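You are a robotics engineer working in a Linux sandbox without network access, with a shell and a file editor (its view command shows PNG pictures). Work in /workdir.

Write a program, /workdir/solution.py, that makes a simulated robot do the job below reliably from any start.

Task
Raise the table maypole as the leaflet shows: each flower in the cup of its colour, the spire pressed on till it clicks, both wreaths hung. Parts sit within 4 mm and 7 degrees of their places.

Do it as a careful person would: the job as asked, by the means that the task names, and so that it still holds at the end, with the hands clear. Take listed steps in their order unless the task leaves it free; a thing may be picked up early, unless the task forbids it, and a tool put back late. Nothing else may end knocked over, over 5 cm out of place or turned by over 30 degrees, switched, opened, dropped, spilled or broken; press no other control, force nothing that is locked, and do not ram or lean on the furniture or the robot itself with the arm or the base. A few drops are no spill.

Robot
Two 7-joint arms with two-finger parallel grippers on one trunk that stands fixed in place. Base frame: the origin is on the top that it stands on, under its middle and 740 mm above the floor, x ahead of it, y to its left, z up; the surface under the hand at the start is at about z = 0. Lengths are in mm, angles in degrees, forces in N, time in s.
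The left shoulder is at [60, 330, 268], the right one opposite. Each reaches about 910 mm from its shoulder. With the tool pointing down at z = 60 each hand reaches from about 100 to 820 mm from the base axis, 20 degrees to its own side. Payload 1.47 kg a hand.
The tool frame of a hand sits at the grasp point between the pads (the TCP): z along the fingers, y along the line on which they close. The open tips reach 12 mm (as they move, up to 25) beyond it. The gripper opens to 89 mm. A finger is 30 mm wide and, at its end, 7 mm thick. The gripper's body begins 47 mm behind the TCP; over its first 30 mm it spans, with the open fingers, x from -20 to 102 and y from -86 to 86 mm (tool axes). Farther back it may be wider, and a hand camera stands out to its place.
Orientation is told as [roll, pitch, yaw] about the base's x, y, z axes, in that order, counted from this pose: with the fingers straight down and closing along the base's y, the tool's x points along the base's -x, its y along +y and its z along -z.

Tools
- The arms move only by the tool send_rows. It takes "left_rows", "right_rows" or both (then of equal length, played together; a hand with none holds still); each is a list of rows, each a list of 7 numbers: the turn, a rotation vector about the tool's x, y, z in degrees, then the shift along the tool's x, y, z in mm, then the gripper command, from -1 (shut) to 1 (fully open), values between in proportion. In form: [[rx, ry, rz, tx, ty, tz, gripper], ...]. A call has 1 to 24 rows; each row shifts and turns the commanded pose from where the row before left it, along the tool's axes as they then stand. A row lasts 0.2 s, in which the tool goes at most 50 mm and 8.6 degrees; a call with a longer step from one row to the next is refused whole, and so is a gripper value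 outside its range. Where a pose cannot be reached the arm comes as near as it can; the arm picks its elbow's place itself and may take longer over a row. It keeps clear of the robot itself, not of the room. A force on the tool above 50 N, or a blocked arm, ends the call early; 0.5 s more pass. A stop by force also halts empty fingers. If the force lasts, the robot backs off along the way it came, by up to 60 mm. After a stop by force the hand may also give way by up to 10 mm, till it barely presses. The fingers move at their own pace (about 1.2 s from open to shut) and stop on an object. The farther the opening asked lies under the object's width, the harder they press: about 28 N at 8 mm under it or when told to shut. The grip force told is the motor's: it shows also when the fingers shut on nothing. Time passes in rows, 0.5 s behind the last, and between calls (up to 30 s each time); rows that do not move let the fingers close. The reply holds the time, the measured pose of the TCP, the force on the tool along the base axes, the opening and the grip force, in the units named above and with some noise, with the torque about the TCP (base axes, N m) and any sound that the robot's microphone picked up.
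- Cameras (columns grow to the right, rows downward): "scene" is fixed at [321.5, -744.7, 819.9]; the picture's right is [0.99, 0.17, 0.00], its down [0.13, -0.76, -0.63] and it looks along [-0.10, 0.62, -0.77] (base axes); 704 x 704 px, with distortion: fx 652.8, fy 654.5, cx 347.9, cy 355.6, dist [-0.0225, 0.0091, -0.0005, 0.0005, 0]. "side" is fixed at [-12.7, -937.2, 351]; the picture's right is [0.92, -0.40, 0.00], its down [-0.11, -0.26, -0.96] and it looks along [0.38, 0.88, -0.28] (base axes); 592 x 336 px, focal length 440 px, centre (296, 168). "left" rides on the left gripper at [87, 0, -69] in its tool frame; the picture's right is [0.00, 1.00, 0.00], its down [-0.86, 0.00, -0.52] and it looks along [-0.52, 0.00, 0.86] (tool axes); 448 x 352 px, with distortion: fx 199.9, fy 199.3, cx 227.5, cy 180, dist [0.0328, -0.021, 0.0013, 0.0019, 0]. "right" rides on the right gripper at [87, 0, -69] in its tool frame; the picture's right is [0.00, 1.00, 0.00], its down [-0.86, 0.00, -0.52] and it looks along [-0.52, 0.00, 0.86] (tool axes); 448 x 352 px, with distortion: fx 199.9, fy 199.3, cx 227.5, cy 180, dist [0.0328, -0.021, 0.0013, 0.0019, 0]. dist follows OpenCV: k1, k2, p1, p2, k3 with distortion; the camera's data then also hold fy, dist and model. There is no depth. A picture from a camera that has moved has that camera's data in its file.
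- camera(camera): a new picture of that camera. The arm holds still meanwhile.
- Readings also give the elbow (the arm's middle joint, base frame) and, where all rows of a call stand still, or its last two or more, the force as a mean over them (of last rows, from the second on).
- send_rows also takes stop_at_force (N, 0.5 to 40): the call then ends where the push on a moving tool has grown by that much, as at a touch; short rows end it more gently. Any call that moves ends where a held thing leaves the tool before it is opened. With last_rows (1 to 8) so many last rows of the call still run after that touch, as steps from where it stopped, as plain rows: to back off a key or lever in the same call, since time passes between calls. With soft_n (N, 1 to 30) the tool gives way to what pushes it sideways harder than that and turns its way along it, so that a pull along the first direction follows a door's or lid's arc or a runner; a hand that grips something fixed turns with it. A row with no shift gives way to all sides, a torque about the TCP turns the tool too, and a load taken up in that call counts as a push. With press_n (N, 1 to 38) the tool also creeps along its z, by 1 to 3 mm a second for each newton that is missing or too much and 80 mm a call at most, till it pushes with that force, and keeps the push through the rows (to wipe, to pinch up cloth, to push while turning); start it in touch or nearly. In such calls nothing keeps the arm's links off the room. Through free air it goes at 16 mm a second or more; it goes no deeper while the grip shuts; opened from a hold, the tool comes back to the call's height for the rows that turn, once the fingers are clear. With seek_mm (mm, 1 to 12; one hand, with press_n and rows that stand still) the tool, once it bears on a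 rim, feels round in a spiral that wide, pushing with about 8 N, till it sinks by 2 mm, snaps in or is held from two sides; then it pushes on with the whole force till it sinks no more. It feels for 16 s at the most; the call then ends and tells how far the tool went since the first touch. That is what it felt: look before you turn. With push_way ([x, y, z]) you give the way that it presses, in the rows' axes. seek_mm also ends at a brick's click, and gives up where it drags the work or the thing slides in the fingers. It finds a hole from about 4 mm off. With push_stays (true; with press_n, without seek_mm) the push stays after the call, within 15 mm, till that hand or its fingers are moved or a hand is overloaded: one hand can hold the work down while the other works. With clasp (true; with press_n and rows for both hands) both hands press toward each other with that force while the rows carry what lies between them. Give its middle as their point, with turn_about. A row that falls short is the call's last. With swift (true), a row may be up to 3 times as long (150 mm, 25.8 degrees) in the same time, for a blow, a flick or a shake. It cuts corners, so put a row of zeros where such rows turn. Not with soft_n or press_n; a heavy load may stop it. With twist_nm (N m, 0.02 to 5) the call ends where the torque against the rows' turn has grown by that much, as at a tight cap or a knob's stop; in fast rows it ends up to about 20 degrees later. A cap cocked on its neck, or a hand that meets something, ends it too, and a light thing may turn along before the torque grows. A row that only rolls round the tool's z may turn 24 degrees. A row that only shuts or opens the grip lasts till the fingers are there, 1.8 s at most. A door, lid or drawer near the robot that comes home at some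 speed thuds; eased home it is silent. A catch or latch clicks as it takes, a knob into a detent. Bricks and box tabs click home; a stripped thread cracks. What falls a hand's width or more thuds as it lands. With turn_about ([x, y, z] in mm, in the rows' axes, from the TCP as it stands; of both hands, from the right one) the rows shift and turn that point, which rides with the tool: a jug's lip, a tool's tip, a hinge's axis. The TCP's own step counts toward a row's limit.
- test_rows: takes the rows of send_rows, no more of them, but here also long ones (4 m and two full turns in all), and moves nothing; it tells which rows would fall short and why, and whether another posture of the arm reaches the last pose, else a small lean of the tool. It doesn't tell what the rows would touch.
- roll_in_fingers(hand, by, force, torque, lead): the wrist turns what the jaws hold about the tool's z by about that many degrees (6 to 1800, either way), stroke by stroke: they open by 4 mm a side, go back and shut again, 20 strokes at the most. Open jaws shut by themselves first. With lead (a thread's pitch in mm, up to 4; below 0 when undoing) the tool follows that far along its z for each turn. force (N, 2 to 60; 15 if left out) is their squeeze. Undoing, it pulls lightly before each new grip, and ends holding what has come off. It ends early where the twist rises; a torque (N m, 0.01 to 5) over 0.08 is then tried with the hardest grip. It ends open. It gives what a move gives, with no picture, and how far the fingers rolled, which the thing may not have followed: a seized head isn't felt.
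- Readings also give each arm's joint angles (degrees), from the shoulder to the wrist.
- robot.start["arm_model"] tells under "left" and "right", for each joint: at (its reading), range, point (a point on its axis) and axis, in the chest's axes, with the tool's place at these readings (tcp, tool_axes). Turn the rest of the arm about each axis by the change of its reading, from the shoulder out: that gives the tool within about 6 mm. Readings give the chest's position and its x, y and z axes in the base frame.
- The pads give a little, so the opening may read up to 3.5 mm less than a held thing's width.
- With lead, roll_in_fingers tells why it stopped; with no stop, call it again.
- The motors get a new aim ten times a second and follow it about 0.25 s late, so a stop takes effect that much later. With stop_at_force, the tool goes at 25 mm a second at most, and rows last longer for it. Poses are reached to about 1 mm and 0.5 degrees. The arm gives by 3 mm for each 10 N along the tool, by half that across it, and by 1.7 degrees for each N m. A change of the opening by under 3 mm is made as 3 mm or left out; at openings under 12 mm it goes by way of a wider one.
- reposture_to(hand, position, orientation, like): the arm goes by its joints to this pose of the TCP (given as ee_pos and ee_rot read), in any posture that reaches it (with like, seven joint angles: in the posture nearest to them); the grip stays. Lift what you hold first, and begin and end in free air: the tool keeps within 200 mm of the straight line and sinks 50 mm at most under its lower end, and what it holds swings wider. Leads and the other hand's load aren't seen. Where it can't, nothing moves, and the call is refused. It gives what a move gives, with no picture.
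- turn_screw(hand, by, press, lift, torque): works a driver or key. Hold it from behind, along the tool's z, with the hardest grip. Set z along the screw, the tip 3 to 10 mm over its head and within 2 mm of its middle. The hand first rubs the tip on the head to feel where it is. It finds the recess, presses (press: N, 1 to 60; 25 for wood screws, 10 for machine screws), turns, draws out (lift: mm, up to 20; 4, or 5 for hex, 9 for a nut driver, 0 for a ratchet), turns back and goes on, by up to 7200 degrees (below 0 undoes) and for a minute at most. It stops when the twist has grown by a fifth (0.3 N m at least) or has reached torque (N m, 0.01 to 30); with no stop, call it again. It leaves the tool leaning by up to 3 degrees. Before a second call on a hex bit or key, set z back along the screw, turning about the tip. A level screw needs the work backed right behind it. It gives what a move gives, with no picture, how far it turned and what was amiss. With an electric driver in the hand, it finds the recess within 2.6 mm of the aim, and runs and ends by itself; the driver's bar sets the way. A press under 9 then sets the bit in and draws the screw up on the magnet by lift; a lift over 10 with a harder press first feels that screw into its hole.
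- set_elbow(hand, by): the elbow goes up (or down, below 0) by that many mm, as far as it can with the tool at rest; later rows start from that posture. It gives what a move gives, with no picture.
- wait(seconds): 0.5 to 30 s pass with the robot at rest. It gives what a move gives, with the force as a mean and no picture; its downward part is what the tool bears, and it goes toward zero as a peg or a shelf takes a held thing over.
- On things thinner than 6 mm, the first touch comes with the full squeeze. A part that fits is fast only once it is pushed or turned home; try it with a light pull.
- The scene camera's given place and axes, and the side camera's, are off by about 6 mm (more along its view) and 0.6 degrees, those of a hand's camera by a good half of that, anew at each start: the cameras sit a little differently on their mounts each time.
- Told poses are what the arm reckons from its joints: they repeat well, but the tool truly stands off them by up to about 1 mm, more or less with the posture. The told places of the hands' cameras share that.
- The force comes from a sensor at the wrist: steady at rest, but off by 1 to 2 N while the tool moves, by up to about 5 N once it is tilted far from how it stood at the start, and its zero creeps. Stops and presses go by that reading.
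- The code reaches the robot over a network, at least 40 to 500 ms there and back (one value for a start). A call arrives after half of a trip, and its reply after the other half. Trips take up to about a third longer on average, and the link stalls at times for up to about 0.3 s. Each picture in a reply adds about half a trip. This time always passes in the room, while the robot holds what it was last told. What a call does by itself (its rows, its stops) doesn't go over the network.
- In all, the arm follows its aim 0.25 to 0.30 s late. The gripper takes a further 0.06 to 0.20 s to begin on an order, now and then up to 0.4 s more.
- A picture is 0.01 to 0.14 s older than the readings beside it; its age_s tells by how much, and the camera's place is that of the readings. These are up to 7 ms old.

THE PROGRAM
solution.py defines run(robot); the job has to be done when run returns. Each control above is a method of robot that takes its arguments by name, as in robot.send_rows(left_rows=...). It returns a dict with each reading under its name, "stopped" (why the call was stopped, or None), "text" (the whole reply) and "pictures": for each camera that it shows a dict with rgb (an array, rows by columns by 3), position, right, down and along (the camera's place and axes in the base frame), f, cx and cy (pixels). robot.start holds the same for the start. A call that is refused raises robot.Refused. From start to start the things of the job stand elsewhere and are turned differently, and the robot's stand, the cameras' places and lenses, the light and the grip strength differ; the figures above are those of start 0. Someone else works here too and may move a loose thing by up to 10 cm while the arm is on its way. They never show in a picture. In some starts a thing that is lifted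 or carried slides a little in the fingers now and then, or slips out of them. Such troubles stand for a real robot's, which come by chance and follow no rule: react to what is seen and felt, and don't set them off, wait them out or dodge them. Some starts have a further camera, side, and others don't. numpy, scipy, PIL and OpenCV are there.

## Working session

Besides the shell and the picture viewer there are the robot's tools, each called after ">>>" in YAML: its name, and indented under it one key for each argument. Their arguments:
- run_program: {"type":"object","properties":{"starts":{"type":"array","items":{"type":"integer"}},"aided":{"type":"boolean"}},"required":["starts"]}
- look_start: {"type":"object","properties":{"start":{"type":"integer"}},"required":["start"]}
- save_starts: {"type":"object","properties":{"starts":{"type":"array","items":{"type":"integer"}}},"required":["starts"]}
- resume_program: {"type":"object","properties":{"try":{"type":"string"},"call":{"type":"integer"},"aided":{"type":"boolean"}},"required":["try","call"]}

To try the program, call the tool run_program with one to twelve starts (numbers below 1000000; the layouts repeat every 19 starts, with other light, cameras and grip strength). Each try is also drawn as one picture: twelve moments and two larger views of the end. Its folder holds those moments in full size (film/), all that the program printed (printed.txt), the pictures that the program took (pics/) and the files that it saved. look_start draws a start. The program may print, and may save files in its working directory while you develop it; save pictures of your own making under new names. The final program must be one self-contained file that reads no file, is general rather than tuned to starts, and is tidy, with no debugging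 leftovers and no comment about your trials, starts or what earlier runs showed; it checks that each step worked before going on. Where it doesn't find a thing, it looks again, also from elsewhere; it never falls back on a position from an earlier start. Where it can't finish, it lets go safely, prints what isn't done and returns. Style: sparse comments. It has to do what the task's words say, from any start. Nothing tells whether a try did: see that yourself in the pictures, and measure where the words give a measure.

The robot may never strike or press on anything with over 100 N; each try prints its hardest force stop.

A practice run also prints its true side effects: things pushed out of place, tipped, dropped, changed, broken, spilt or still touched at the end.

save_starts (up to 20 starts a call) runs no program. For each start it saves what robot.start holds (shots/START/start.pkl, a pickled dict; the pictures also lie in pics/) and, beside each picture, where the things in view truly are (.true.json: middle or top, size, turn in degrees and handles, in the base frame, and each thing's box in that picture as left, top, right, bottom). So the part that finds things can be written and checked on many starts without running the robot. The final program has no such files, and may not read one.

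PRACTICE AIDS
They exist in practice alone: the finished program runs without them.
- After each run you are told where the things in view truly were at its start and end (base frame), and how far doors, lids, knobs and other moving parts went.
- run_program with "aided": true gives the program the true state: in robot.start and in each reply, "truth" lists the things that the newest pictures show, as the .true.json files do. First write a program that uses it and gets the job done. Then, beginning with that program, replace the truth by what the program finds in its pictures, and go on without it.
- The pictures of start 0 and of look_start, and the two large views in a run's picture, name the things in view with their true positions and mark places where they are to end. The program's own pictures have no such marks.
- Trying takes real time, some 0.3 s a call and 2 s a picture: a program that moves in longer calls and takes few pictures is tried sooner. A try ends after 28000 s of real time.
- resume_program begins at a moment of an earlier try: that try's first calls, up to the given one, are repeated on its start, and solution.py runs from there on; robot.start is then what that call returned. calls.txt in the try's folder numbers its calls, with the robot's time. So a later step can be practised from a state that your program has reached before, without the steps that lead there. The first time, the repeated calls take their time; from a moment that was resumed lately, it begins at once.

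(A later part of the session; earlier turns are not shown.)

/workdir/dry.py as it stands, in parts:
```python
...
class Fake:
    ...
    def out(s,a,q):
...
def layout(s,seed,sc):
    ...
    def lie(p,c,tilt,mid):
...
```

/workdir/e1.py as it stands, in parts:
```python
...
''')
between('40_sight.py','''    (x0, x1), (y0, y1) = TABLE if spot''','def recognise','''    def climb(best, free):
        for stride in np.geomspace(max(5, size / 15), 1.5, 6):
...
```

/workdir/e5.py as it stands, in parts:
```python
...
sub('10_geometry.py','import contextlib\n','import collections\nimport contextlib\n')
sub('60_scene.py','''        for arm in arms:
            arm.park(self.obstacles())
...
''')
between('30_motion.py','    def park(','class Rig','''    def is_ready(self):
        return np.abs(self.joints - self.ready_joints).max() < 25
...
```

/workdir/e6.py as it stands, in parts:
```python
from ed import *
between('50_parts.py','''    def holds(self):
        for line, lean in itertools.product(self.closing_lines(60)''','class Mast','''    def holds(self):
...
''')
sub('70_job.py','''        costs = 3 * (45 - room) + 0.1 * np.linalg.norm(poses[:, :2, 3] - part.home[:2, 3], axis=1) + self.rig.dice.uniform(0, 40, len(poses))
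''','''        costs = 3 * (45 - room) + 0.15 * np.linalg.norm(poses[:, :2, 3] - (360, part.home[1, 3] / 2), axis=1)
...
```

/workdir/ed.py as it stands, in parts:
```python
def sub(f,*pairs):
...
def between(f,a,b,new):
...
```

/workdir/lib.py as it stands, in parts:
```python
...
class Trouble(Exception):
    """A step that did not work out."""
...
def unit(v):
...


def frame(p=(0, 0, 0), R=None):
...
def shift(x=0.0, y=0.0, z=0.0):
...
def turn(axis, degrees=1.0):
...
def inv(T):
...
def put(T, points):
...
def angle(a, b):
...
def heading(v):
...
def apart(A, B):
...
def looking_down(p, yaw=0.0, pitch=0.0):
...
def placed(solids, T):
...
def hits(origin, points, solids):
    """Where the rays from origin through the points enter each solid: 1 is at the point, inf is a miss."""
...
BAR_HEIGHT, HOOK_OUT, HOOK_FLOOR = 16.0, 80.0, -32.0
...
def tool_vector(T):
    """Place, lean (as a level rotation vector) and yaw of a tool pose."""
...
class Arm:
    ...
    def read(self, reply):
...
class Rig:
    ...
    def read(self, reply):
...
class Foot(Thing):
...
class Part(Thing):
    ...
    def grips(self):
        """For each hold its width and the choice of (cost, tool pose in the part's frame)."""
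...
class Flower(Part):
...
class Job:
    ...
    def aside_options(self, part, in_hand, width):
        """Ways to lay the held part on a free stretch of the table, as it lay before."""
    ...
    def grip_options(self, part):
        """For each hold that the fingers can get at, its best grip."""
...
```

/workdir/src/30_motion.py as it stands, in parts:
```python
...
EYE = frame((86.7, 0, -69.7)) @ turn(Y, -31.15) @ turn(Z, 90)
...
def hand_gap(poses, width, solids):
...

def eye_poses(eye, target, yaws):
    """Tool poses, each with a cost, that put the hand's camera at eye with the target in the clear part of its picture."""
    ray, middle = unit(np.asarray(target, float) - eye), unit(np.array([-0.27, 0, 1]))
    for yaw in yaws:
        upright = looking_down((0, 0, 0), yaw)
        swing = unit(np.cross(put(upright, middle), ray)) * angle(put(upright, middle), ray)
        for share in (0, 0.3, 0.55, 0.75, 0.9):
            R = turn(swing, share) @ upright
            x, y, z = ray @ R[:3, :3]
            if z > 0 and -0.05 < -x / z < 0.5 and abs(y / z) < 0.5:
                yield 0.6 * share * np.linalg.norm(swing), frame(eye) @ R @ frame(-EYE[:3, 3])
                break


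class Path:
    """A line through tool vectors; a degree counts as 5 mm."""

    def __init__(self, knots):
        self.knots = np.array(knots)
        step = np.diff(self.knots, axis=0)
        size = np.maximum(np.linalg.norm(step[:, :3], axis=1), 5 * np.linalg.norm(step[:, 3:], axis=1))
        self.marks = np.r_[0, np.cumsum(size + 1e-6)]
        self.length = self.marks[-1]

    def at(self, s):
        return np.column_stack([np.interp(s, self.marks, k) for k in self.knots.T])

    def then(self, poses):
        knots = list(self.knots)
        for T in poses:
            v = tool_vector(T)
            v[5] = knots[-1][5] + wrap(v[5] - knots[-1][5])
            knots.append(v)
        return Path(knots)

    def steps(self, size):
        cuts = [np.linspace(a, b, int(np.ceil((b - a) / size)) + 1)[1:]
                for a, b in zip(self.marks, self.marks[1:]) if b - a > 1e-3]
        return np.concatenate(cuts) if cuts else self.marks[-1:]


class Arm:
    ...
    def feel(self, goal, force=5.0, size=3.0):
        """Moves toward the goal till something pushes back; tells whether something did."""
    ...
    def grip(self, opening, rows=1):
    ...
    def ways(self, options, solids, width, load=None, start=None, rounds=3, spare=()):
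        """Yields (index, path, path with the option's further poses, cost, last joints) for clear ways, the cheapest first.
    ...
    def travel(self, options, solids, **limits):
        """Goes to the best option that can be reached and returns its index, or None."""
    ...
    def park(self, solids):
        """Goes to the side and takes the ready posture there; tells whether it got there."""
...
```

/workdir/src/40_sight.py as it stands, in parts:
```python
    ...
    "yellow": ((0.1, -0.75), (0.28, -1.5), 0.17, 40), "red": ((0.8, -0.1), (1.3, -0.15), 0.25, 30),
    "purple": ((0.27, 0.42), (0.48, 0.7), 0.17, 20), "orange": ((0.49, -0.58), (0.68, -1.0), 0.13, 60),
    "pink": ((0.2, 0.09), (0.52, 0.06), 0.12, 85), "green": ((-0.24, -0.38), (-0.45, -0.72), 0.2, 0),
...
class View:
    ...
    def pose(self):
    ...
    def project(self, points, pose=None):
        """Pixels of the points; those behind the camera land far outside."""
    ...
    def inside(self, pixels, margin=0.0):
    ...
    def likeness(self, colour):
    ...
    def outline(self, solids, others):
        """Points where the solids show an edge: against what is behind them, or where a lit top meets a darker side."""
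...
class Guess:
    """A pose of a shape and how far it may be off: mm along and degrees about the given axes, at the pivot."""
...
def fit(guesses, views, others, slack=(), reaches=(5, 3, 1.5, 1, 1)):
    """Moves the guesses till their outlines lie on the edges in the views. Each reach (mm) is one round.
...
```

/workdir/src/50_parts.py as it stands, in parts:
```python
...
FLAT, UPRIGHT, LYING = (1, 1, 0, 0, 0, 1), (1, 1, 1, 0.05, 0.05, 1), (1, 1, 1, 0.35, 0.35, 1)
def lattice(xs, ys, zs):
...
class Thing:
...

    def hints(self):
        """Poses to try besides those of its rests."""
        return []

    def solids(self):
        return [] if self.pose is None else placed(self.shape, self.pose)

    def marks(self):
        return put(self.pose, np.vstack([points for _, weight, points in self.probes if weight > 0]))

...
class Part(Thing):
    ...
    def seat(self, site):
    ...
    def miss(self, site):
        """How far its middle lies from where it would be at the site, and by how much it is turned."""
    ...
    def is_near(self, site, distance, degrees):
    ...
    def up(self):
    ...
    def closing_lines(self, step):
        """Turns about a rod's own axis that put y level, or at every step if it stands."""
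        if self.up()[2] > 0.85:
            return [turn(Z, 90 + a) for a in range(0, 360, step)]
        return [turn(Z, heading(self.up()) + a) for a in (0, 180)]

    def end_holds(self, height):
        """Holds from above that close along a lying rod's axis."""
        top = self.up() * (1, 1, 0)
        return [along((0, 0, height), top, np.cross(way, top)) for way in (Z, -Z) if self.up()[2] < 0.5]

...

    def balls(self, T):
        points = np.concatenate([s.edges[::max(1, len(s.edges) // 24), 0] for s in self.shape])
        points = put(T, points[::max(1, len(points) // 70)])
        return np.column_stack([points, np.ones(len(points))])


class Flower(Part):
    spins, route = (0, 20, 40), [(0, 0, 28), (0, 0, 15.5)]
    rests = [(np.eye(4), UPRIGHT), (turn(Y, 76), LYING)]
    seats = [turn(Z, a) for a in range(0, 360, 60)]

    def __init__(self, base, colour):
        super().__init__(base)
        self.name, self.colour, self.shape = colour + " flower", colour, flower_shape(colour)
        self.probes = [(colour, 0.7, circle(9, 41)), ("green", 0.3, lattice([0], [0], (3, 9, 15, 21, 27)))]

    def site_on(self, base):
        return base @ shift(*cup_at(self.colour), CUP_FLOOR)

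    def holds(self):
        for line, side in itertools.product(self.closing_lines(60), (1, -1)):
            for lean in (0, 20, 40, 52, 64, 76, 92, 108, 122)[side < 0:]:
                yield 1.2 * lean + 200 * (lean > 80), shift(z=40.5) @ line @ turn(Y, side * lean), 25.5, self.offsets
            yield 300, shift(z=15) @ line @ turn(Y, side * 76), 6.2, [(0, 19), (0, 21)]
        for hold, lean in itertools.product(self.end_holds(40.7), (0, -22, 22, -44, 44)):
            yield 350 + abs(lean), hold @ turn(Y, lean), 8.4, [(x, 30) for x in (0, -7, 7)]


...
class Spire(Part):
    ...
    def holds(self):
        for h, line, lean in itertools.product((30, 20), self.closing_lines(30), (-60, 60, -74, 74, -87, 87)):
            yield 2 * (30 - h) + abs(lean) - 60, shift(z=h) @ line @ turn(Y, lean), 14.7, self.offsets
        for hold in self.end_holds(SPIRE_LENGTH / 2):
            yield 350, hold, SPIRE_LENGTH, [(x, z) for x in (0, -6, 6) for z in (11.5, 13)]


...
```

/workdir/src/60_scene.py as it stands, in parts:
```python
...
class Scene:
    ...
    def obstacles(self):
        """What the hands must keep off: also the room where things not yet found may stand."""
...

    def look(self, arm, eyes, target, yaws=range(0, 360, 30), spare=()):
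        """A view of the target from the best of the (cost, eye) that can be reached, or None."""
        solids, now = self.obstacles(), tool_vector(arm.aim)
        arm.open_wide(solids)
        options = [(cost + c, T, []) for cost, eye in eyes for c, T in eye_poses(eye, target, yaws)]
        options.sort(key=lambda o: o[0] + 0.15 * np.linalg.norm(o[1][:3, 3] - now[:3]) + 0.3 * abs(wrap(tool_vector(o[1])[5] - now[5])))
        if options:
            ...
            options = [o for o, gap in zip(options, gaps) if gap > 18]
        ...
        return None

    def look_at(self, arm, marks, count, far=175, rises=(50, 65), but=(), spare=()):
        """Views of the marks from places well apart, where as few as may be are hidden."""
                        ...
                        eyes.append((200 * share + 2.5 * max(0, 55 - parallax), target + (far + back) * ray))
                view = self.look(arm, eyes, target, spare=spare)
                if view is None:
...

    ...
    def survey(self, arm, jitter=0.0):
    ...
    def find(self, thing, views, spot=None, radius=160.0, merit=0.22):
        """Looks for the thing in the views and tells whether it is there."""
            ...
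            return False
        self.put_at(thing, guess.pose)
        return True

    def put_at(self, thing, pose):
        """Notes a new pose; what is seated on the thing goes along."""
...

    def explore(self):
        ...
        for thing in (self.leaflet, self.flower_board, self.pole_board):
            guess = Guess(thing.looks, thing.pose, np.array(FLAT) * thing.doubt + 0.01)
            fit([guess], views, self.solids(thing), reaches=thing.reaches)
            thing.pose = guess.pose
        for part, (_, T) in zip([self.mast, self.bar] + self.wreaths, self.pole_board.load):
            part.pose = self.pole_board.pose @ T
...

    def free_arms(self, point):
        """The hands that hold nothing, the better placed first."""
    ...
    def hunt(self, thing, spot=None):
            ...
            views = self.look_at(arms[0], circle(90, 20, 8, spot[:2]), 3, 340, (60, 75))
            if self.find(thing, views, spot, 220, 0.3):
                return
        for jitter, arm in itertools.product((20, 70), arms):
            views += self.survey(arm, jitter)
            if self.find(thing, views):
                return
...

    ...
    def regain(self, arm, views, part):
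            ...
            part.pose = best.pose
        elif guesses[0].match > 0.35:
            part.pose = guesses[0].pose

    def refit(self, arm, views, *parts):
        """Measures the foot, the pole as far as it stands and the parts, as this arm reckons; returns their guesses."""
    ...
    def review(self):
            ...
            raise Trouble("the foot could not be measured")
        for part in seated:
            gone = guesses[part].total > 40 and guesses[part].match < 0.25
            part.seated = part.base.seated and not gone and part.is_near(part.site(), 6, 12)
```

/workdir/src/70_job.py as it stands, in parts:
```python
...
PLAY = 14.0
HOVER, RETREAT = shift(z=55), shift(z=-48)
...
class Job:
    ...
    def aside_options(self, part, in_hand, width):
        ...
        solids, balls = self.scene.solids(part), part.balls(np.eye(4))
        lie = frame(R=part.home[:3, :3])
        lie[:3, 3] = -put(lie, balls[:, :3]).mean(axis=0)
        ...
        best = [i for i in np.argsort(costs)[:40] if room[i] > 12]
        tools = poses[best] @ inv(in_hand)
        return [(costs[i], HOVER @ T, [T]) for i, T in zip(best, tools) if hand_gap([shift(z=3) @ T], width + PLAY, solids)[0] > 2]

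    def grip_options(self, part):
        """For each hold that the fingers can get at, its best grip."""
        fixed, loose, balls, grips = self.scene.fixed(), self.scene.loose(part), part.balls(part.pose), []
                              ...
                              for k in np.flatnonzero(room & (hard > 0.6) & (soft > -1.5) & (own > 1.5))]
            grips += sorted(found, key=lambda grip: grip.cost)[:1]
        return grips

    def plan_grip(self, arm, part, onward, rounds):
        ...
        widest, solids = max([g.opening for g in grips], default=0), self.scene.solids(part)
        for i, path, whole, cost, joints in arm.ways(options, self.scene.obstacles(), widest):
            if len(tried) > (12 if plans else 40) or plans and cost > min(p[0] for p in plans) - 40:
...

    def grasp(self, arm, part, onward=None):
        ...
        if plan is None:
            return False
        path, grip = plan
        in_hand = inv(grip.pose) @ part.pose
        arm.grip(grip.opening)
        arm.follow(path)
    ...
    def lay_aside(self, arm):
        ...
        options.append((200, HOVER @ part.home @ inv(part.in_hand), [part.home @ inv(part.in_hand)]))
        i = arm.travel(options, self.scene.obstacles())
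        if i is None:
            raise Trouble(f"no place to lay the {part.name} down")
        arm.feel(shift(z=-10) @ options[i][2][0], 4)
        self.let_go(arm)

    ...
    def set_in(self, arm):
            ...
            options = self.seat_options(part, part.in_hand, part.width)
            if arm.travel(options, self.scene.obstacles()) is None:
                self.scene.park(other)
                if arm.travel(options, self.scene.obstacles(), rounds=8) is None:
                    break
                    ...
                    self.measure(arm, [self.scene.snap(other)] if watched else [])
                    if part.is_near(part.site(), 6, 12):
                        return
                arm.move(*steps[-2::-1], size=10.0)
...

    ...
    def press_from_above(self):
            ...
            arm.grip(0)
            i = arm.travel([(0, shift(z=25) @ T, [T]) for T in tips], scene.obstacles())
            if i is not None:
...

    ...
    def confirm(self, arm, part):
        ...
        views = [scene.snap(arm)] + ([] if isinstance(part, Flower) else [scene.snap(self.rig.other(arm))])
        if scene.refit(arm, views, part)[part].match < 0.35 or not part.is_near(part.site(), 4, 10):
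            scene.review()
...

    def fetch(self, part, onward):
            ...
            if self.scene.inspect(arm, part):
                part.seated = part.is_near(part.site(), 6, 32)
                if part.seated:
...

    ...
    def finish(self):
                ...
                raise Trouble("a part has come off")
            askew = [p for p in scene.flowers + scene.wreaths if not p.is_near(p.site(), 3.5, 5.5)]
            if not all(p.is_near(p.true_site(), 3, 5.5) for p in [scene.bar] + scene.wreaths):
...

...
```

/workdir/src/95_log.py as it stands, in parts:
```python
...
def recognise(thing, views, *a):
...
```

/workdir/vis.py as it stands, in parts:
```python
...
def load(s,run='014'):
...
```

```bash
cd /workdir
cat > p1.py <<'E'
from ed import *
sub('40_sight.py','"orange": ((0.49, -0.58), (0.68, -1.0), 0.13, 60)','"orange": ((0.46, -0.5), (0.68, -0.92), 0.135, 60)')
sub('50_parts.py','''    def solids(self):
        return [] if self.pose is None''','''    def orient(self, pose, views, others):
        """Chooses between poses that have nearly the same outline."""
        return pose

    def solids(self):
        return [] if self.pose is None''',
'''    def hints(self):
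        poses = [self.pose]''','''    def is_in(self):
        """Whether it is on its seat, however it leans there."""
        site = self.site()
        gap = np.linalg.norm(put(site @ self.seat(site), self.pivot) - put(self.pose, self.pivot))
        return gap < 6 and self.miss(site)[1] < 32

    def hints(self):
        poses = [self.pose]''',
'''        if self.up()[2] > 0.85:
            return [turn(Z, 90''','''        if abs(self.up()[2]) > 0.85:
            return [turn(Z, 90''',
'''for way in (Z, -Z) if self.up()[2] < 0.5]''','''for way in (Z, -Z) if abs(self.up()[2]) < 0.5]''',
'''    def balls(self, T):''','''    def lie(self, in_hand):
        """How it is turned when laid aside."""
        return frame(R=self.home[:3, :3])

    def balls(self, T):''',
'''    rests = [(np.eye(4), UPRIGHT), (turn(Y, 76), LYING)]''','''    rests = [(np.eye(4), UPRIGHT), (turn(Y, 76), LYING), (turn(Y, 180), UPRIGHT)]''',
'''    def holds(self):
        for line, side in itertools.product(self.closing_lines(60), (1, -1)):''','''    def lie(self, in_hand):
        if self.home[2, 2] > -0.85:
            return super().lie(in_hand)
        return turn(Y, 76) @ turn(Z, -heading(in_hand[2, :3]))

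    def holds(self):
        for line, side in itertools.product(self.closing_lines(60), (1, -1)):''',
'''            yield 300, shift(z=15) @ line @ turn(Y, side * 76), 6.2, [(0, 19), (0, 21)]
''','''            yield 300, shift(z=15) @ line @ turn(Y, side * 76), 6.2, [(0, 19), (0, 21)]
            for lean in (128, 120, 136):
                yield 300 + abs(lean - 128), shift(z=12) @ line @ turn(Y, side * lean), 6.2, [(side * 7, 19), (0, 19)]
''',
'''    def holds(self):
        for x, roll, flip, lean in''','''    def orient(self, pose, views, others):
        """End for end it differs only in the side that the hooks hang from."""
        def shown(T):
            points, seen = put(T, lattice((-HOOK_OUT, HOOK_OUT), [10], range(-32, 13, 4))), []
            for view in views:
                pixels = view.project(points)
                free = hits(view.pose[:3, 3], points, placed(self.shape[:1], T) + others + view.blockers).min(axis=1) > 1
                columns, rows = np.round(pixels[free & view.inside(pixels)]).astype(int).T
                seen += list(cv2.dilate(view.likeness("gold"), np.ones((3, 3)))[rows, columns])
            return sum(seen) / (len(seen) + 5) + 0.2 * (self.pose is not None and apart(T, self.pose)[1] < 45)

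        return max((pose, pose @ turn(Z, 180)), key=shown)

    def holds(self):
        for x, roll, flip, lean in''',
'''        for h, line, lean in itertools.product((30, 20), self.closing_lines(30), (-60, 60, -74, 74, -87, 87)):
            yield 2 * (30 - h) + abs(lean) - 60, shift(z=h) @ line @ turn(Y, lean), 14.7, self.offsets
''','''        for line, lean in itertools.product(self.closing_lines(30), (-60, 60, -74, 74, -87, 87)):
            for cost, h, width in ((0, 30, 14.7), (20, 20, 14.7), (120, 65, 21.4)):
                yield cost + abs(lean) - 60, shift(z=h) @ line @ turn(Y, lean), width, self.offsets
''')
between('30_motion.py','def eye_poses(','class Path:','''def eye_poses(eye, marks, yaws):
    """Tool poses, each with a cost, that put the hand's camera at eye with the marks in the clear part of its picture."""
    rays, middle = unit(marks - eye), unit(np.array([-0.27, 0, 1]))
    rays = np.vstack([unit(rays.mean(axis=0)), rays])
    for yaw in yaws:
        upright, choices = looking_down((0, 0, 0), yaw), []
        swing = unit(np.cross(put(upright, middle), rays[0])) * angle(put(upright, middle), rays[0])
        for share in (0, 0.3, 0.55, 0.75, 0.9, 1):
            R = turn(swing, share) @ upright
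            x, y, z = (rays @ R[:3, :3]).T
            clear = (x < 0.12 * z) & (-x < 0.8 * z) & (np.abs(y) < 0.75 * z)
            if -0.05 * z[0] < -x[0] < 0.5 * z[0] and abs(y[0]) < 0.5 * z[0]:
                choices.append((0.6 * share * np.linalg.norm(swing) + 150 * np.mean(~clear), frame(eye) @ R @ frame(-EYE[:3, 3])))
                if clear.all():
                    break
        yield from sorted(choices, key=lambda choice: choice[0])[:1]


''')
sub('60_scene.py','''    def look(self, arm, eyes, target, yaws=range(0, 360, 30), spare=()):
        """A view of the target from''','''    def look(self, arm, eyes, marks, yaws=range(0, 360, 30), spare=()):
        """A view of the marks from''','eye_poses(eye, target, yaws)','eye_poses(eye, np.atleast_2d(marks), yaws)',
'view = self.look(arm, eyes, target, spare=spare)','view = self.look(arm, eyes, marks, spare=spare)',
'''        self.put_at(thing, guess.pose)
        return True
''','''        self.put_at(thing, thing.orient(guess.pose, views, self.solids(thing)))
        return True

    def trace(self, thing, views, spot=None):
        """Like find, but a faint trace of the thing is looked at from near by."""
        guess = recognise(thing, views, self.solids(thing), spot, 220) if views else None
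        if guess is None or guess.merit < 0.06:
            return False
        marks = thing.marks(guess.pose)
        if guess.merit < 0.3:
            arm = self.free_arms(marks[0])[0]
            self.park(self.rig.other(arm))
            views = self.look_at(arm, marks, 3, 190 + 0.25 * np.ptp(marks, axis=0).max(), but=[thing])
        return self.find(thing, views, marks.mean(axis=0), 60, 0.25)
''',
'''            if self.find(thing, views, spot, 220, 0.3):
                return
        for jitter, arm in itertools.product((20, 70), arms):
            views += self.survey(arm, jitter)
            if self.find(thing, views):''','''            if self.trace(thing, views, spot):
                return
        for jitter, arm in itertools.product((20, 70), arms):
            views += self.survey(arm, jitter)
            if self.trace(thing, views):''',
'''        else:
            return False
        for other in self.parts:''','''        else:
            return False
        self.align(self.flower_board, views, (1.5, 1.5, 0.01, 0.01, 0.01, 0.4))
        for other in self.parts:''',
'''            guess = Guess(thing.looks, thing.pose, np.array(FLAT) * thing.doubt + 0.01)
            fit([guess], views, self.solids(thing), reaches=thing.reaches)
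            thing.pose = guess.pose
''','''            self.align(thing, views, np.array(FLAT) * thing.doubt + 0.01, thing.reaches)
''',
'''    def put_at(self, thing, pose):''','''    def align(self, thing, views, doubt, reaches=(4, 2, 1, 1)):
        guess = Guess(thing.looks, thing.pose, doubt)
        fit([guess], views, self.solids(thing), reaches=reaches)
        thing.pose = guess.pose

    def put_at(self, thing, pose):''',
'''        elif guesses[0].match > 0.35:
            part.pose = guesses[0].pose
''','''        elif guesses[0].match > 0.35:
            part.pose = guesses[0].pose
        part.pose = part.orient(part.pose, views, others)
''',
'''        for part in seated:
            gone = guesses[part].total > 40 and guesses[part].match < 0.25
            part.seated = part.base.seated and not gone and part.is_near(part.site(), 6, 12)''','''        borne = {p.base for p in seated if guesses[p].total > 40 and guesses[p].match > 0.45}
        for part in seated:
            gone = guesses[part].total > 40 and guesses[part].match < 0.25 and part not in borne
            part.seated = part.base.seated and not gone and part.is_in()''')
sub('50_parts.py','''    def marks(self):
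        return put(self.pose, np.vstack(''','''    def marks(self, pose=None):
        return put(self.pose if pose is None else pose, np.vstack(''')
sub('70_job.py','lie = frame(R=part.home[:3, :3])','lie = part.lie(in_hand)',
'''        tools = poses[best] @ inv(in_hand)
        return [(costs[i], HOVER @ T, [T]) for i, T in zip(best, tools) if hand_gap([shift(z=3) @ T], width + PLAY, solids)[0] > 2]''',
'''        tools = poses[best] @ inv(in_hand)
        drop = np.clip(-hand_gap([lie @ inv(in_hand)], width, [])[0], 0, 10)
        return [(costs[i] + 10 * drop, HOVER @ T, [shift(z=drop) @ T]) for i, T in zip(best, tools)
                if hand_gap([shift(z=drop + 3) @ T], width + PLAY, solids)[0] > 2]''',
'''            grips += sorted(found, key=lambda grip: grip.cost)[:1]
''','''            whim = self.rig.dice.uniform(0, 80) * max(0, part.tries - 1)
            grips += [grip._replace(cost=grip.cost + whim) for grip in sorted(found, key=lambda grip: grip.cost)[:1]]
''','"""For each hold that the fingers can get at, its best grip."""','"""For each hold that the fingers can get at, its best grip; after failures, chance has a growing say."""',
'in arm.ways(options, self.scene.obstacles(), widest):','in arm.ways(options, self.scene.solids(), widest):',
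'''        i = arm.travel(options, self.scene.obstacles())
        if i is None:
            raise Trouble(f"no place to lay the {part.name} down")
        arm.feel(shift(z=-10) @ options[i][2][0], 4)
''','''        i = arm.travel(options, self.scene.solids(), rounds=5)
        arm.feel(shift(z=-arm.aim[2, 3]) @ arm.aim if i is None else shift(z=-10) @ options[i][2][0], 4)
''',
'''            if arm.travel(options, self.scene.obstacles()) is None:
                self.scene.park(other)
                if arm.travel(options, self.scene.obstacles(), rounds=8) is None:''','''            if arm.travel(options, self.scene.solids()) is None:
                self.scene.park(other)
                if arm.travel(options, self.scene.solids(), rounds=8) is None:''',
'''                    if part.is_near(part.site(), 6, 12):
                        return''','''                    if part.is_in():
                        return''',
'for T in tips], scene.obstacles())','for T in tips], scene.solids())',
'part.seated = part.is_near(part.site(), 6, 32)','part.seated = part.is_in()',
'not p.is_near(p.site(), 3.5, 5.5)]','not p.is_near(p.site(), 3.5, 4 if p in scene.flowers else 5.5)]',
'< 0.35 or not part.is_near(part.site(), 4, 10):','< 0.35 or not part.is_in():')
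E
python p1.py && python build.py 95_log.py && cat dry.py | head -90; cat dry2.py; cat dd.sh
```

```text
"""Kinematic dry run of the planner on true layouts: python dry.py START [seed]"""
from vis import *
import lib,sys
from tools_truth import truth
np.set_printoptions(precision=0,suppress=True,linewidth=170)
class Fake:
    Refused=KeyError
    def __init__(s,start): s.start=start; s.state=dict(start); s.calls=0; s.want=0
    def run(s,side,rows):
        a=getattr(s.rig,side); q=a.joints[None].copy(); T=a.aim.copy(); worst=0
        for r in rows:
            T=T@frame(r[3:6],turn(r[:3])[:3,:3])
            for _ in range(4+int(np.linalg.norm(r[3:6])/15+np.linalg.norm(r[:3])/3)): q,m=a.step_toward(q,T[None]); q=np.clip(q,a.limits[:,0]-[0,0,0,50,0,0,0],a.limits[:,1])
            worst=max(worst,m[0])
        return a,q,worst
    def test_rows(s,**k):
        (n,rows),=k.items(); return {'text':'would fall short' if s.run(n[:-5],rows)[2]>5 else ''}
    def out(s,a,q):
        p,R,_,_=a.forward(q); k=a.side+'_'
        s.state.update({k+'ee_pos':p[0],k+'ee_rot':Rotation.from_matrix(R[0]@DOWN).as_euler('xyz',degrees=True),k+'joint angles':q[0],'stopped':None}); return dict(s.state)
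    def send_rows(s,**k):
        s.calls+=1; n=[x for x in k if x.endswith('_rows')][0]; a,q,_=s.run(n[:-5],k[n]); w=(k[n][-1][6]+1)/2*FULL_OPEN
        s.state[a.side+'_gripper_width']=w if w>1 else s.want; r=s.out(a,q)
        if 'press_n' in k: r['heard']='snap'
        return r
    def reposture_to(s,hand,like,**k): return s.out(getattr(s.rig,hand),np.array([like]))
def layout(s,seed,sc):
    T={}
    for (n,c),t in truth(s).items(): T[n]=t
    dice=np.random.default_rng(seed)
    fl=lambda n:shift(*T[n]['centre'][:2])@turn(Z,T[n]['yaw'])
    sc.foot.pose=fl('maypole foot'); kit=fl('pole board')@shift(0,-45) if 'pole board' in T else fl('flower board')@shift(600,-45); sc.pole_board.pose=kit
    sc.flower_board.pose=kit@shift(-600,45); sc.leaflet.pose=kit@shift(-300,301)
    for p,(_,M) in zip([sc.mast,sc.bar]+sc.wreaths,sc.pole_board.load): p.pose=kit@M
    def lie(p,c,tilt,mid):
        best=None
        for _ in range(30):
            P=turn(Z,dice.uniform(0,360))@turn(Y,tilt)@turn(Z,dice.uniform(0,360)); P[:3,3]=np.array(c)-put(P,(0,0,mid))
            b=p.balls(P); g=clearance(b[None,:,:3]+(0,0,3),0,sc.solids(p))[0]
            if best is None or g>best[0]: best=(g,P)
            if g>0.5: break
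        p.pose=best[1]; return best[0]
    for p in sc.flowers:
        t=T.get(p.colour+' wooden flower') or dict(centre=(150,150+20*COLOURS.index(p.colour),23),yaw=0,tilt=0)
        p.pose=frame(np.array(t['centre'])-(0,0,23))@turn(Z,t['yaw'])
        if t['tilt']>30: lie(p,t['centre'],76,23)
    lie(sc.spire,T['maypole spire']['centre'] if 'maypole spire' in T else (400,420,19),87,41)
    if seed:
        for p in [sc.flowers[i] for i in dice.choice(7,2,replace=False)]:
            c0=p.pose[:3,3].copy()
            for _ in range(50):
                c=c0+np.r_[dice.uniform(-70,70,2),0]; on=np.all(np.abs(put(inv(sc.flower_board.pose),c)[:2])<(145,160))
                if lie(p,(c[0],c[1],18 if on else 9),76,23)>0.5: break
class V:
    def __init__(s,arm): s.arm=arm; s.pose=arm.pose@EYE
def main(s,seed):
    r=Fake(pickle.load(open(f'shots/{s}/start.pkl','rb'))); j=Job(r); r.rig=j.rig; sc=j.scene; layout(s,seed,sc); notes=[]
    for a in (j.rig.left,j.rig.right): j.rig.read(r.out(a,a.ready_joints[None]))
    j.explored=True; j.recover=lambda:[j.lay_aside(a) for a in (j.rig.left,j.rig.right) if a.load]
    sc.snap=lambda arm:V(arm); sc.find=lambda *a,**k:True; sc.regain=lambda *a:None
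    def fake_fit(gs,*a,**k):
        for g in gs: g.match,g.total=0.9,200
    lib.fit=fake_fit
    def wrap_(o,n,after):
        f=getattr(o,n)
        def g(*a,**k): x=f(*a,**k); after(x,*a); return x
        setattr(o,n,g)
    def planned(x,arm,p,on,*a):
        if x: r.want=x[1].width
        else: notes.append(f'{arm.side[0]}:nogrip({p.name}{"" if on==j.seat_options else " aside" if on else " true"})')
    wrap_(j,'plan_grip',planned)
    wrap_(j,'watch',lambda x,arm: len(x)<2 and notes.append(f'watch({arm.load.name})={len(x)}'))
    wrap_(sc,'inspect',lambda x,arm,p: x or notes.append(f'{arm.side[0]}:noinspect({p.name})'))
    def laid(x,arm): notes.append('ASIDE'); 
    _lg=j.let_go
    def let_go(arm):
        p=arm.load; _lg(arm)
        low=p.balls(p.pose)[:,2].min()
        if low<0: p.pose=shift(z=-low)@p.pose
    j.let_go=let_go
    wrap_(j,'lay_aside',laid)
    wrap_(sc,'park',lambda x,*arms: [a.is_ready() or notes.append(a.side[0]+':nopark') for a in arms])
    t=time.time()
    for k in range(3):
        try: j.work(); break
        except Trouble as e: notes.append('TROUBLE '+str(e))
    else: notes.append('FAILED')
    if 'FAILED' not in notes:
        done=[]; wrap_(j,'straighten',lambda *a:done.append(1)); j.true_up(sc.bar); done or notes.append('NO TRUE-UP')
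        wrap_(j,'press_spire',lambda *a:done.append(2)); _f=Arm.feel; Arm.feel=lambda s,g,force=5,size=3:_f(s,g,force,size) or force==3
"""Only one displaced part per case: python dry2.py KIND first last"""
import dry
from dry import *
kind=sys.argv[1]; base_layout=dry.layout; base_work=Job.work
def layout(s,seed,sc):
    base_layout(s,0,sc); dice=np.random.default_rng(seed)
    p={'f':sc.flowers[dice.integers(7)],'s':sc.spire,'m':sc.mast,'c':sc.bar,'w':sc.wreaths[0]}[kind[0]]
    for o in sc.parts[:sc.parts.index(p)]: o.pose=o.site()@o.seats[0]; o.seated=True
    c0=p.middle() if len(kind)==1 else (p.middle()*(u:=dice.uniform(0,1))+sc.foot.middle()*(1-u))
    for _ in range(500):
        R={'f':turn(Y,76)@turn(Z,30),'s':turn(Y,87.7),'m':turn(Y,90)@turn(Z,dice.uniform(0,360)),'c':turn(X,dice.choice([0,90,270])),'w':np.eye(4)}[kind[0]]
        P=turn(Z,dice.uniform(0,360))@R; pts=np.concatenate([x.edges[:,0] for x in placed(p.shape,P)]); mid=pts.mean(0)
        a=dice.uniform(0,6.3); c=c0[:2]+dice.uniform(20,100)*np.array([np.cos(a),np.sin(a)])
        on=any(np.all(np.abs(put(inv(b.pose),(*c,0))[:2]-(0,o))<(145,160)) for b,o in ((sc.flower_board,0),(sc.pole_board,45)))
        P=shift(c[0]-mid[0],c[1]-mid[1],9*on-pts[:,2].min()+0.01)@P
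        q=np.concatenate([x.edges[:,0] for x in placed(p.shape,P)])
        if clearance(q[None]+(0,0,0.5),0,sc.solids(p))[0]>0.3: break
    p.pose=P; dry.P=p; print(p.name,np.round(p.middle()),'on' if on else 'off',round(heading(P[:3,2])),end=' ')
dry.layout=layout
Job.work=lambda j:(j.recover(),j.install(dry.P))
Job.true_up=lambda j,p:j.straighten(None); Job.straighten=lambda *a:None; Job.press_from_above=lambda j:j.press_spire(None,()); Job.press_spire=lambda *a:None
if __name__=='__main__':
    for seed in eval(sys.argv[2]): main(seed%19,seed)
#!/bin/bash
export OMP_NUM_THREADS=1 OPENBLAS_NUM_THREADS=1; python -c "import vis"
timeout 575 python dry.py "$1" $3 > d1.txt 2>&1 &
sleep 2; timeout 570 python dry.py "$2" $3 > d2.txt 2>&1; wait; cat d1.txt d2.txt | cut -c1-400
```

```bash
cd /workdir && export OMP_NUM_THREADS=1 && sed -i "s/p={'f':sc.flowers\[dice.integers(7)\],/p={'f':sc.flowers[dice.integers(7)],'i':sc.flowers[dice.integers(7)],/; s/R={'f':/R={'i':turn(Y,180),'f':/" dry2.py && sed -i "s/sc.regain=lambda \*a:None/sc.regain=lambda *a:None; sc.align=lambda *a:None/" dry.py && cat > t25.py <<'E'
from vis import *
f=Flower(Foot(),'red'); f.pose=f.home=shift(300,100,46.2)@turn(Y,180)
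for w,ch in f.grips():
    for c,G in ch:
        ih=inv(G); L=f.lie(ih); b=f.balls(L); L[2,3]-=b[:,2].min(); T=L@inv(ih)
        if abs(G[1,2])<0.01: print(round(c),w,tool_vector(f.pose@G)[2:5],tool_vector(T)[2:5],hand_gap([T],w,[]))
E
python t25.py; (timeout 500 python dry2.py i "range(500,508)" > d1.txt 2>&1 &  sleep 3; timeout 500 python dry2.py wx "[401,403,404,405,406]" > d2.txt 2>&1; wait; cat d1.txt d2.txt | cut -c1-250)
```

```text
red flower [189. 226.  17.] off 148 6 500 84s 57 l:nogrip(red flower)x6 r:nogrip(red flower)x6 l:nogrip(red flower aside)x6 r:nogrip(red flower aside)x6 TROUBLE no way to take the red flowerx3 FAILED
pink flower [248. 381.  17.] off -62 7 501 88s 59 l:nogrip(pink flower)x6 r:nogrip(pink flower)x6 l:nogrip(pink flower aside)x6 r:nogrip(pink flower aside)x6 TROUBLE no way to take the pink flowerx3 FAILED
white flower [475.  93.  26.] on 168 8 502 111s 48 l:nogrip(white flower)x6 r:nogrip(white flower)x6 l:nogrip(white flower aside)x6 r:nogrip(white flower aside)x6 TROUBLE no way to take the white flowerx3 FAILED
yellow flower [429.  94.  26.] on -175 9 503 116s 48 l:nogrip(yellow flower)x6 r:nogrip(yellow flower)x6 l:nogrip(yellow flower aside)x6 r:nogrip(yellow flower aside)x6 TROUBLE no way to take the yellow flowerx3 FAILED
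wreath [ 397. -199.    6.] off 0 2 401 11s 24 
wreath [ 459. -267.   15.] on 0 4 403 13s 25 
wreath [ 346. -206.    6.] off 0 5 404 68s 51 r:nogrip(wreath)x6 l:nogrip(wreath)x6 r:nogrip(wreath aside)x6 l:nogrip(wreath aside)x6 TROUBLE no way to take the wreathx3 FAILED
wreath [ 467. -165.    6.] off 0 6 405 17s 25 
wreath [ 356. -192.    6.] off 0 7 406 6s 24 
```

```bash
cd /workdir && export OMP_NUM_THREADS=1 && sed -i 's/if abs(G\[1,2\])<0.01:/if abs(G[0,2])<0.01:/' t25.py && python t25.py; cat > t26.py <<'E'
from dry import *
r=Fake(pickle.load(open(f'shots/7/start.pkl','rb'))); j=Job(r); r.rig=j.rig; sc=j.scene; layout(7,0,sc)
for a in (j.rig.left,j.rig.right): j.rig.read(r.out(a,a.ready_joints[None]))
f=sc.flowers[6]; f.pose=f.home=shift(248,381,46.2)@turn(Y,180)
gs=j.grip_options(f); print(len(gs))
for g in gs[:3]:
    ih=inv(g.pose)@f.pose; o=j.aside_options(f,ih,g.width); print(g.cost,len(o),[(round(c),tool_vector(T[0])) for c,_,T in o[:3]])
    w=next(j.rig.left.ways([(0,g.lift@g.pose,[g.pose,g.lift@g.pose])],sc.solids(),g.opening),None); print(w and w[3:])
E
python t26.py
```

```text
346 25.5 [ 11.79 -58.    -0.  ] [ 21.27   0.   -46.  ] [-6.58]
354 25.5 [ 13.12 -58.    -0.  ] [ 23.   0. -46.] [-4.84]
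361 25.5 [ 14.44 -58.    -0.  ] [ 24.74   0.   -46.  ] [-3.1]
369 25.5 [ 15.77 -58.    -0.  ] [ 26.48   0.   -46.  ] [-1.37]
375 25.5 [ 16.83 -58.    -0.  ] [ 27.86   0.   -46.  ] [0.02]
379 25.5 [ 17.52 -58.    -0.  ] [ 28.77   0.   -46.  ] [0.92]
354 25.5 [  7.55 -58.    -0.  ] [ 24.86   0.   -46.  ] [-2.98]
361 25.5 [  8.88 -58.    -0.  ] [ 26.6   0.  -46. ] [-1.24]
369 25.5 [ 10.2 -58.   -0. ] [ 28.34   0.   -46.  ] [0.49]
376 25.5 [ 11.53 -58.    -0.  ] [ 30.07   0.   -46.  ] [2.23]
382 25.5 [ 12.59 -58.    -0.  ] [ 31.46   0.   -46.  ] [3.62]
386 25.5 [ 13.28 -58.    -0.  ] [ 32.36   0.   -46.  ] [4.52]
354 25.5 [ 16.03 -58.    -0.  ] [ 17.67   0.   -46.  ] [-10.17]
361 25.5 [ 17.36 -58.    -0.  ] [ 19.41   0.   -46.  ] [-8.44]
369 25.5 [ 18.68 -58.    -0.  ] [ 21.14   0.   -46.  ] [-6.7]
376 25.5 [ 20.01 -58.    -0.  ] [ 22.88   0.   -46.  ] [-4.96]
382 25.5 [ 21.07 -58.    -0.  ] [ 24.27   0.   -46.  ] [-3.58]
386 25.5 [ 21.76 -58.    -0.  ] [ 25.17   0.   -46.  ] [-2.67]
360 25.5 [  4.16 -58.    -0.  ] [ 27.74   0.   -46.  ] [-0.1]
367 25.5 [  5.49 -58.    -0.  ] [ 29.48   0.   -46.  ] [1.63]
375 25.5 [  6.81 -58.    -0.  ] [ 31.21   0.   -46.  ] [3.37]
382 25.5 [  8.14 -58.    -0.  ] [ 32.95   0.   -46.  ] [5.11]
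388 25.5 [  9.2 -58.   -0. ] [ 34.34   0.   -46.  ] [6.5]
392 25.5 [  9.88 -58.    -0.  ] [ 35.24   0.   -46.  ] [7.4]
360 25.5 [ 19.43 -58.    -0.  ] [ 14.79   0.   -46.  ] [-13.05]
367 25.5 [ 20.75 -58.    -0.  ] [ 16.53   0.   -46.  ] [-11.32]
375 25.5 [ 22.08 -58.    -0.  ] [ 18.26   0.   -46.  ] [-9.58]
382 25.5 [ 23.4 -58.   -0. ] [ 20.   0. -46.] [-7.84]
388 25.5 [ 24.46 -58.    -0.  ] [ 21.39   0.   -46.  ] [-6.45]
392 25.5 [ 25.15 -58.    -0.  ] [ 22.29   0.   -46.  ] [-5.55]
300 6.2 [ 51.41 -52.    -0.  ] [ 12.56   0.   -52.  ] [-14.25]
310 6.2 [ 45.9 -52.   -0. ] [ 18.08   0.   -52.  ] [-8.73]
308 6.2 [ 49.76 -60.    -0.  ] [ 15.19   0.   -44.  ] [-12.78]
318 6.2 [ 43.7 -60.   -0. ] [ 20.05   0.   -44.  ] [-7.92]
308 6.2 [ 52.73 -44.    -0.  ] [  9.82   0.   -60.  ] [-15.33]
318 6.2 [ 47.87 -44.    -0.  ] [ 15.88   0.   -60.  ] [-9.27]
346 25.5 [11.79 58.   -0.  ] [ 20.44   0.   -46.  ] [-14.88]
354 25.5 [13.12 58.   -0.  ] [ 22.18   0.   -46.  ] [-13.15]
361 25.5 [14.44 58.   -0.  ] [ 23.92   0.   -46.  ] [-11.41]
369 25.5 [15.77 58.   -0.  ] [ 25.65   0.   -46.  ] [-9.67]
375 25.5 [16.83 58.   -0.  ] [ 27.04   0.   -46.  ] [-8.28]
379 25.5 [17.52 58.   -0.  ] [ 27.95   0.   -46.  ] [-7.38]
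354 25.5 [16.03 58.   -0.  ] [ 16.85   0.   -46.  ] [-18.48]
361 25.5 [17.36 58.   -0.  ] [ 18.58   0.   -46.  ] [-16.74]
369 25.5 [18.68 58.   -0.  ] [ 20.32   0.   -46.  ] [-15.01]
376 25.5 [20.01 58.   -0.  ] [ 22.06   0.   -46.  ] [-13.27]
382 25.5 [21.07 58.   -0.  ] [ 23.45   0.   -46.  ] [-11.88]
386 25.5 [21.76 58.   -0.  ] [ 24.35   0.   -46.  ] [-10.98]
354 25.5 [ 7.55 58.   -0.  ] [ 24.04   0.   -46.  ] [-11.29]
361 25.5 [ 8.88 58.   -0.  ] [ 25.78   0.   -46.  ] [-9.55]
369 25.5 [10.2 58.  -0. ] [ 27.51   0.   -46.  ] [-7.81]
376 25.5 [11.53 58.   -0.  ] [ 29.25   0.   -46.  ] [-6.08]
382 25.5 [12.59 58.   -0.  ] [ 30.64   0.   -46.  ] [-4.69]
386 25.5 [13.28 58.   -0.  ] [ 31.54   0.   -46.  ] [-3.78]
360 25.5 [19.43 58.   -0.  ] [ 13.97   0.   -46.  ] [-21.36]
367 25.5 [20.75 58.   -0.  ] [ 15.71   0.   -46.  ] [-19.62]
375 25.5 [22.08 58.   -0.  ] [ 17.44   0.   -46.  ] [-17.88]
382 25.5 [23.4 58.  -0. ] [ 19.18   0.   -46.  ] [-16.15]
388 25.5 [24.46 58.   -0.  ] [ 20.57   0.   -46.  ] [-14.76]
392 25.5 [25.15 58.   -0.  ] [ 21.47   0.   -46.  ] [-13.85]
360 25.5 [ 4.16 58.   -0.  ] [ 26.92   0.   -46.  ] [-8.41]
367 25.5 [ 5.49 58.   -0.  ] [ 28.65   0.   -46.  ] [-6.67]
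375 25.5 [ 6.81 58.   -0.  ] [ 30.39   0.   -46.  ] [-4.93]
382 25.5 [ 8.14 58.   -0.  ] [ 32.13   0.   -46.  ] [-3.2]
388 25.5 [ 9.2 58.  -0. ] [ 33.52   0.   -46.  ] [-1.81]
392 25.5 [ 9.88 58.   -0.  ] [ 34.42   0.   -46.  ] [-0.91]
300 6.2 [51.41 52.   -0.  ] [ 11.74   0.   -52.  ] [-36.29]
310 6.2 [45.9 52.  -0. ] [ 17.26   0.   -52.  ] [-30.77]
308 6.2 [49.76 60.   -0.  ] [ 14.37   0.   -44.  ] [-16.69]
318 6.2 [43.7 60.  -0. ] [ 19.23   0.   -44.  ] [-11.83]
308 6.2 [52.73 44.   -0.  ] [  9.  -0. -60.] [-55.54]
318 6.2 [47.87 44.   -0.  ] [ 15.06  -0.   -60.  ] [-49.48]
346 25.5 [11.79 58.    0.  ] [ 20.44   0.   -46.  ] [-7.4]
354 25.5 [13.12 58.    0.  ] [ 22.18   0.   -46.  ] [-5.66]
361 25.5 [14.44 58.    0.  ] [ 23.92   0.   -46.  ] [-3.93]
369 25.5 [15.77 58.    0.  ] [ 25.65   0.   -46.  ] [-2.19]
375 25.5 [16.83 58.    0.  ] [ 27.04   0.   -46.  ] [-0.8]
379 25.5 [17.52 58.    0.  ] [ 27.95   0.   -46.  ] [0.1]
354 25.5 [ 7.55 58.    0.  ] [ 24.04   0.   -46.  ] [-3.8]
361 25.5 [ 8.88 58.    0.  ] [ 25.78   0.   -46.  ] [-2.07]
369 25.5 [10.2 58.   0. ] [ 27.51   0.   -46.  ] [-0.33]
376 25.5 [11.53 58.    0.  ] [ 29.25   0.   -46.  ] [1.41]
382 25.5 [12.59 58.    0.  ] [ 30.64   0.   -46.  ] [2.8]
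386 25.5 [13.28 58.    0.  ] [ 31.54   0.   -46.  ] [3.7]
354 25.5 [16.03 58.    0.  ] [ 16.85   0.   -46.  ] [-11.]
361 25.5 [17.36 58.    0.  ] [ 18.58   0.   -46.  ] [-9.26]
369 25.5 [18.68 58.    0.  ] [ 20.32   0.   -46.  ] [-7.52]
376 25.5 [20.01 58.    0.  ] [ 22.06   0.   -46.  ] [-5.79]
382 25.5 [21.07 58.    0.  ] [ 23.45   0.   -46.  ] [-4.4]
386 25.5 [21.76 58.    0.  ] [ 24.35   0.   -46.  ] [-3.49]
360 25.5 [ 4.16 58.    0.  ] [ 26.92   0.   -46.  ] [-0.93]
367 25.5 [ 5.49 58.    0.  ] [ 28.65   0.   -46.  ] [0.81]
375 25.5 [ 6.81 58.    0.  ] [ 30.39   0.   -46.  ] [2.55]
382 25.5 [ 8.14 58.    0.  ] [ 32.13   0.   -46.  ] [4.28]
388 25.5 [ 9.2 58.   0. ] [ 33.52   0.   -46.  ] [5.67]
392 25.5 [ 9.88 58.    0.  ] [ 34.42   0.   -46.  ] [6.58]
360 25.5 [19.43 58.    0.  ] [ 13.97   0.   -46.  ] [-13.87]
367 25.5 [20.75 58.    0.  ] [ 15.71   0.   -46.  ] [-12.14]
375 25.5 [22.08 58.    0.  ] [ 17.44   0.   -46.  ] [-10.4]
382 25.5 [23.4 58.   0. ] [ 19.18   0.   -46.  ] [-8.66]
388 25.5 [24.46 58.    0.  ] [ 20.57   0.   -46.  ] [-7.27]
392 25.5 [25.15 58.    0.  ] [ 21.47   0.   -46.  ] [-6.37]
300 6.2 [51.41 52.    0.  ] [ 11.74   0.   -52.  ] [-15.07]
310 6.2 [45.9 52.   0. ] [ 17.26   0.   -52.  ] [-9.56]
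308 6.2 [49.76 60.    0.  ] [ 14.37   0.   -44.  ] [-13.6]
318 6.2 [43.7 60.   0. ] [ 19.23   0.   -44.  ] [-8.74]
308 6.2 [52.73 44.    0.  ] [  9.   0. -60.] [-16.15]
318 6.2 [47.87 44.    0.  ] [ 15.06   0.   -60.  ] [-10.09]
346 25.5 [ 11.79 -58.    -0.  ] [ 21.27  -0.   -46.  ] [-14.06]
354 25.5 [ 13.12 -58.    -0.  ] [ 23.  -0. -46.] [-12.32]
361 25.5 [ 14.44 -58.    -0.  ] [ 24.74  -0.   -46.  ] [-10.59]
369 25.5 [ 15.77 -58.    -0.  ] [ 26.48  -0.   -46.  ] [-8.85]
375 25.5 [ 16.83 -58.    -0.  ] [ 27.86  -0.   -46.  ] [-7.46]
379 25.5 [ 17.52 -58.    -0.  ] [ 28.77  -0.   -46.  ] [-6.56]
354 25.5 [ 16.03 -58.    -0.  ] [ 17.67  -0.   -46.  ] [-17.66]
361 25.5 [ 17.36 -58.    -0.  ] [ 19.41  -0.   -46.  ] [-15.92]
369 25.5 [ 18.68 -58.    -0.  ] [ 21.14  -0.   -46.  ] [-14.18]
376 25.5 [ 20.01 -58.    -0.  ] [ 22.88  -0.   -46.  ] [-12.45]
382 25.5 [ 21.07 -58.    -0.  ] [ 24.27  -0.   -46.  ] [-11.06]
386 25.5 [ 21.76 -58.    -0.  ] [ 25.17  -0.   -46.  ] [-10.15]
354 25.5 [  7.55 -58.    -0.  ] [ 24.86  -0.   -46.  ] [-10.46]
361 25.5 [  8.88 -58.    -0.  ] [ 26.6  -0.  -46. ] [-8.73]
369 25.5 [ 10.2 -58.   -0. ] [ 28.34  -0.   -46.  ] [-6.99]
376 25.5 [ 11.53 -58.    -0.  ] [ 30.07  -0.   -46.  ] [-5.25]
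382 25.5 [ 12.59 -58.    -0.  ] [ 31.46  -0.   -46.  ] [-3.86]
386 25.5 [ 13.28 -58.    -0.  ] [ 32.36  -0.   -46.  ] [-2.96]
360 25.5 [ 19.43 -58.    -0.  ] [ 14.79  -0.   -46.  ] [-20.53]
367 25.5 [ 20.75 -58.    -0.  ] [ 16.53  -0.   -46.  ] [-18.8]
375 25.5 [ 22.08 -58.    -0.  ] [ 18.26  -0.   -46.  ] [-17.06]
382 25.5 [ 23.4 -58.   -0. ] [ 20.  -0. -46.] [-15.32]
388 25.5 [ 24.46 -58.    -0.  ] [ 21.39  -0.   -46.  ] [-13.94]
392 25.5 [ 25.15 -58.    -0.  ] [ 22.29  -0.   -46.  ] [-13.03]
360 25.5 [  4.16 -58.    -0.  ] [ 27.74  -0.   -46.  ] [-7.59]
367 25.5 [  5.49 -58.    -0.  ] [ 29.48  -0.   -46.  ] [-5.85]
375 25.5 [  6.81 -58.    -0.  ] [ 31.21  -0.   -46.  ] [-4.11]
382 25.5 [  8.14 -58.    -0.  ] [ 32.95  -0.   -46.  ] [-2.38]
388 25.5 [  9.2 -58.   -0. ] [ 34.34  -0.   -46.  ] [-0.99]
392 25.5 [  9.88 -58.    -0.  ] [ 35.24  -0.   -46.  ] [-0.08]
300 6.2 [ 51.41 -52.    -0.  ] [ 12.56  -0.   -52.  ] [-35.47]
310 6.2 [ 45.9 -52.   -0. ] [ 18.08  -0.   -52.  ] [-29.95]
308 6.2 [ 49.76 -60.    -0.  ] [ 15.19  -0.   -44.  ] [-15.87]
318 6.2 [ 43.7 -60.   -0. ] [ 20.05  -0.   -44.  ] [-11.01]
308 6.2 [ 52.73 -44.    -0.  ] [  9.82  -0.   -60.  ] [-54.72]
318 6.2 [ 47.87 -44.    -0.  ] [ 15.88  -0.   -60.  ] [-48.66]
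22
374.2774865381422 0 []
(np.float64(118.48763994183622), array([-56.,  -6.,   4., 154.,  30.,  79.,  19.]))
308.0 0 []
(np.float64(121.37327206709686), array([-59., -15.,  10., 159.,  30.,  75.,  22.]))
300.0 0 []
(np.float64(194.28618885558691), array([-27., -76.,  91., 170.,  34.,  68.,  91.]))
```

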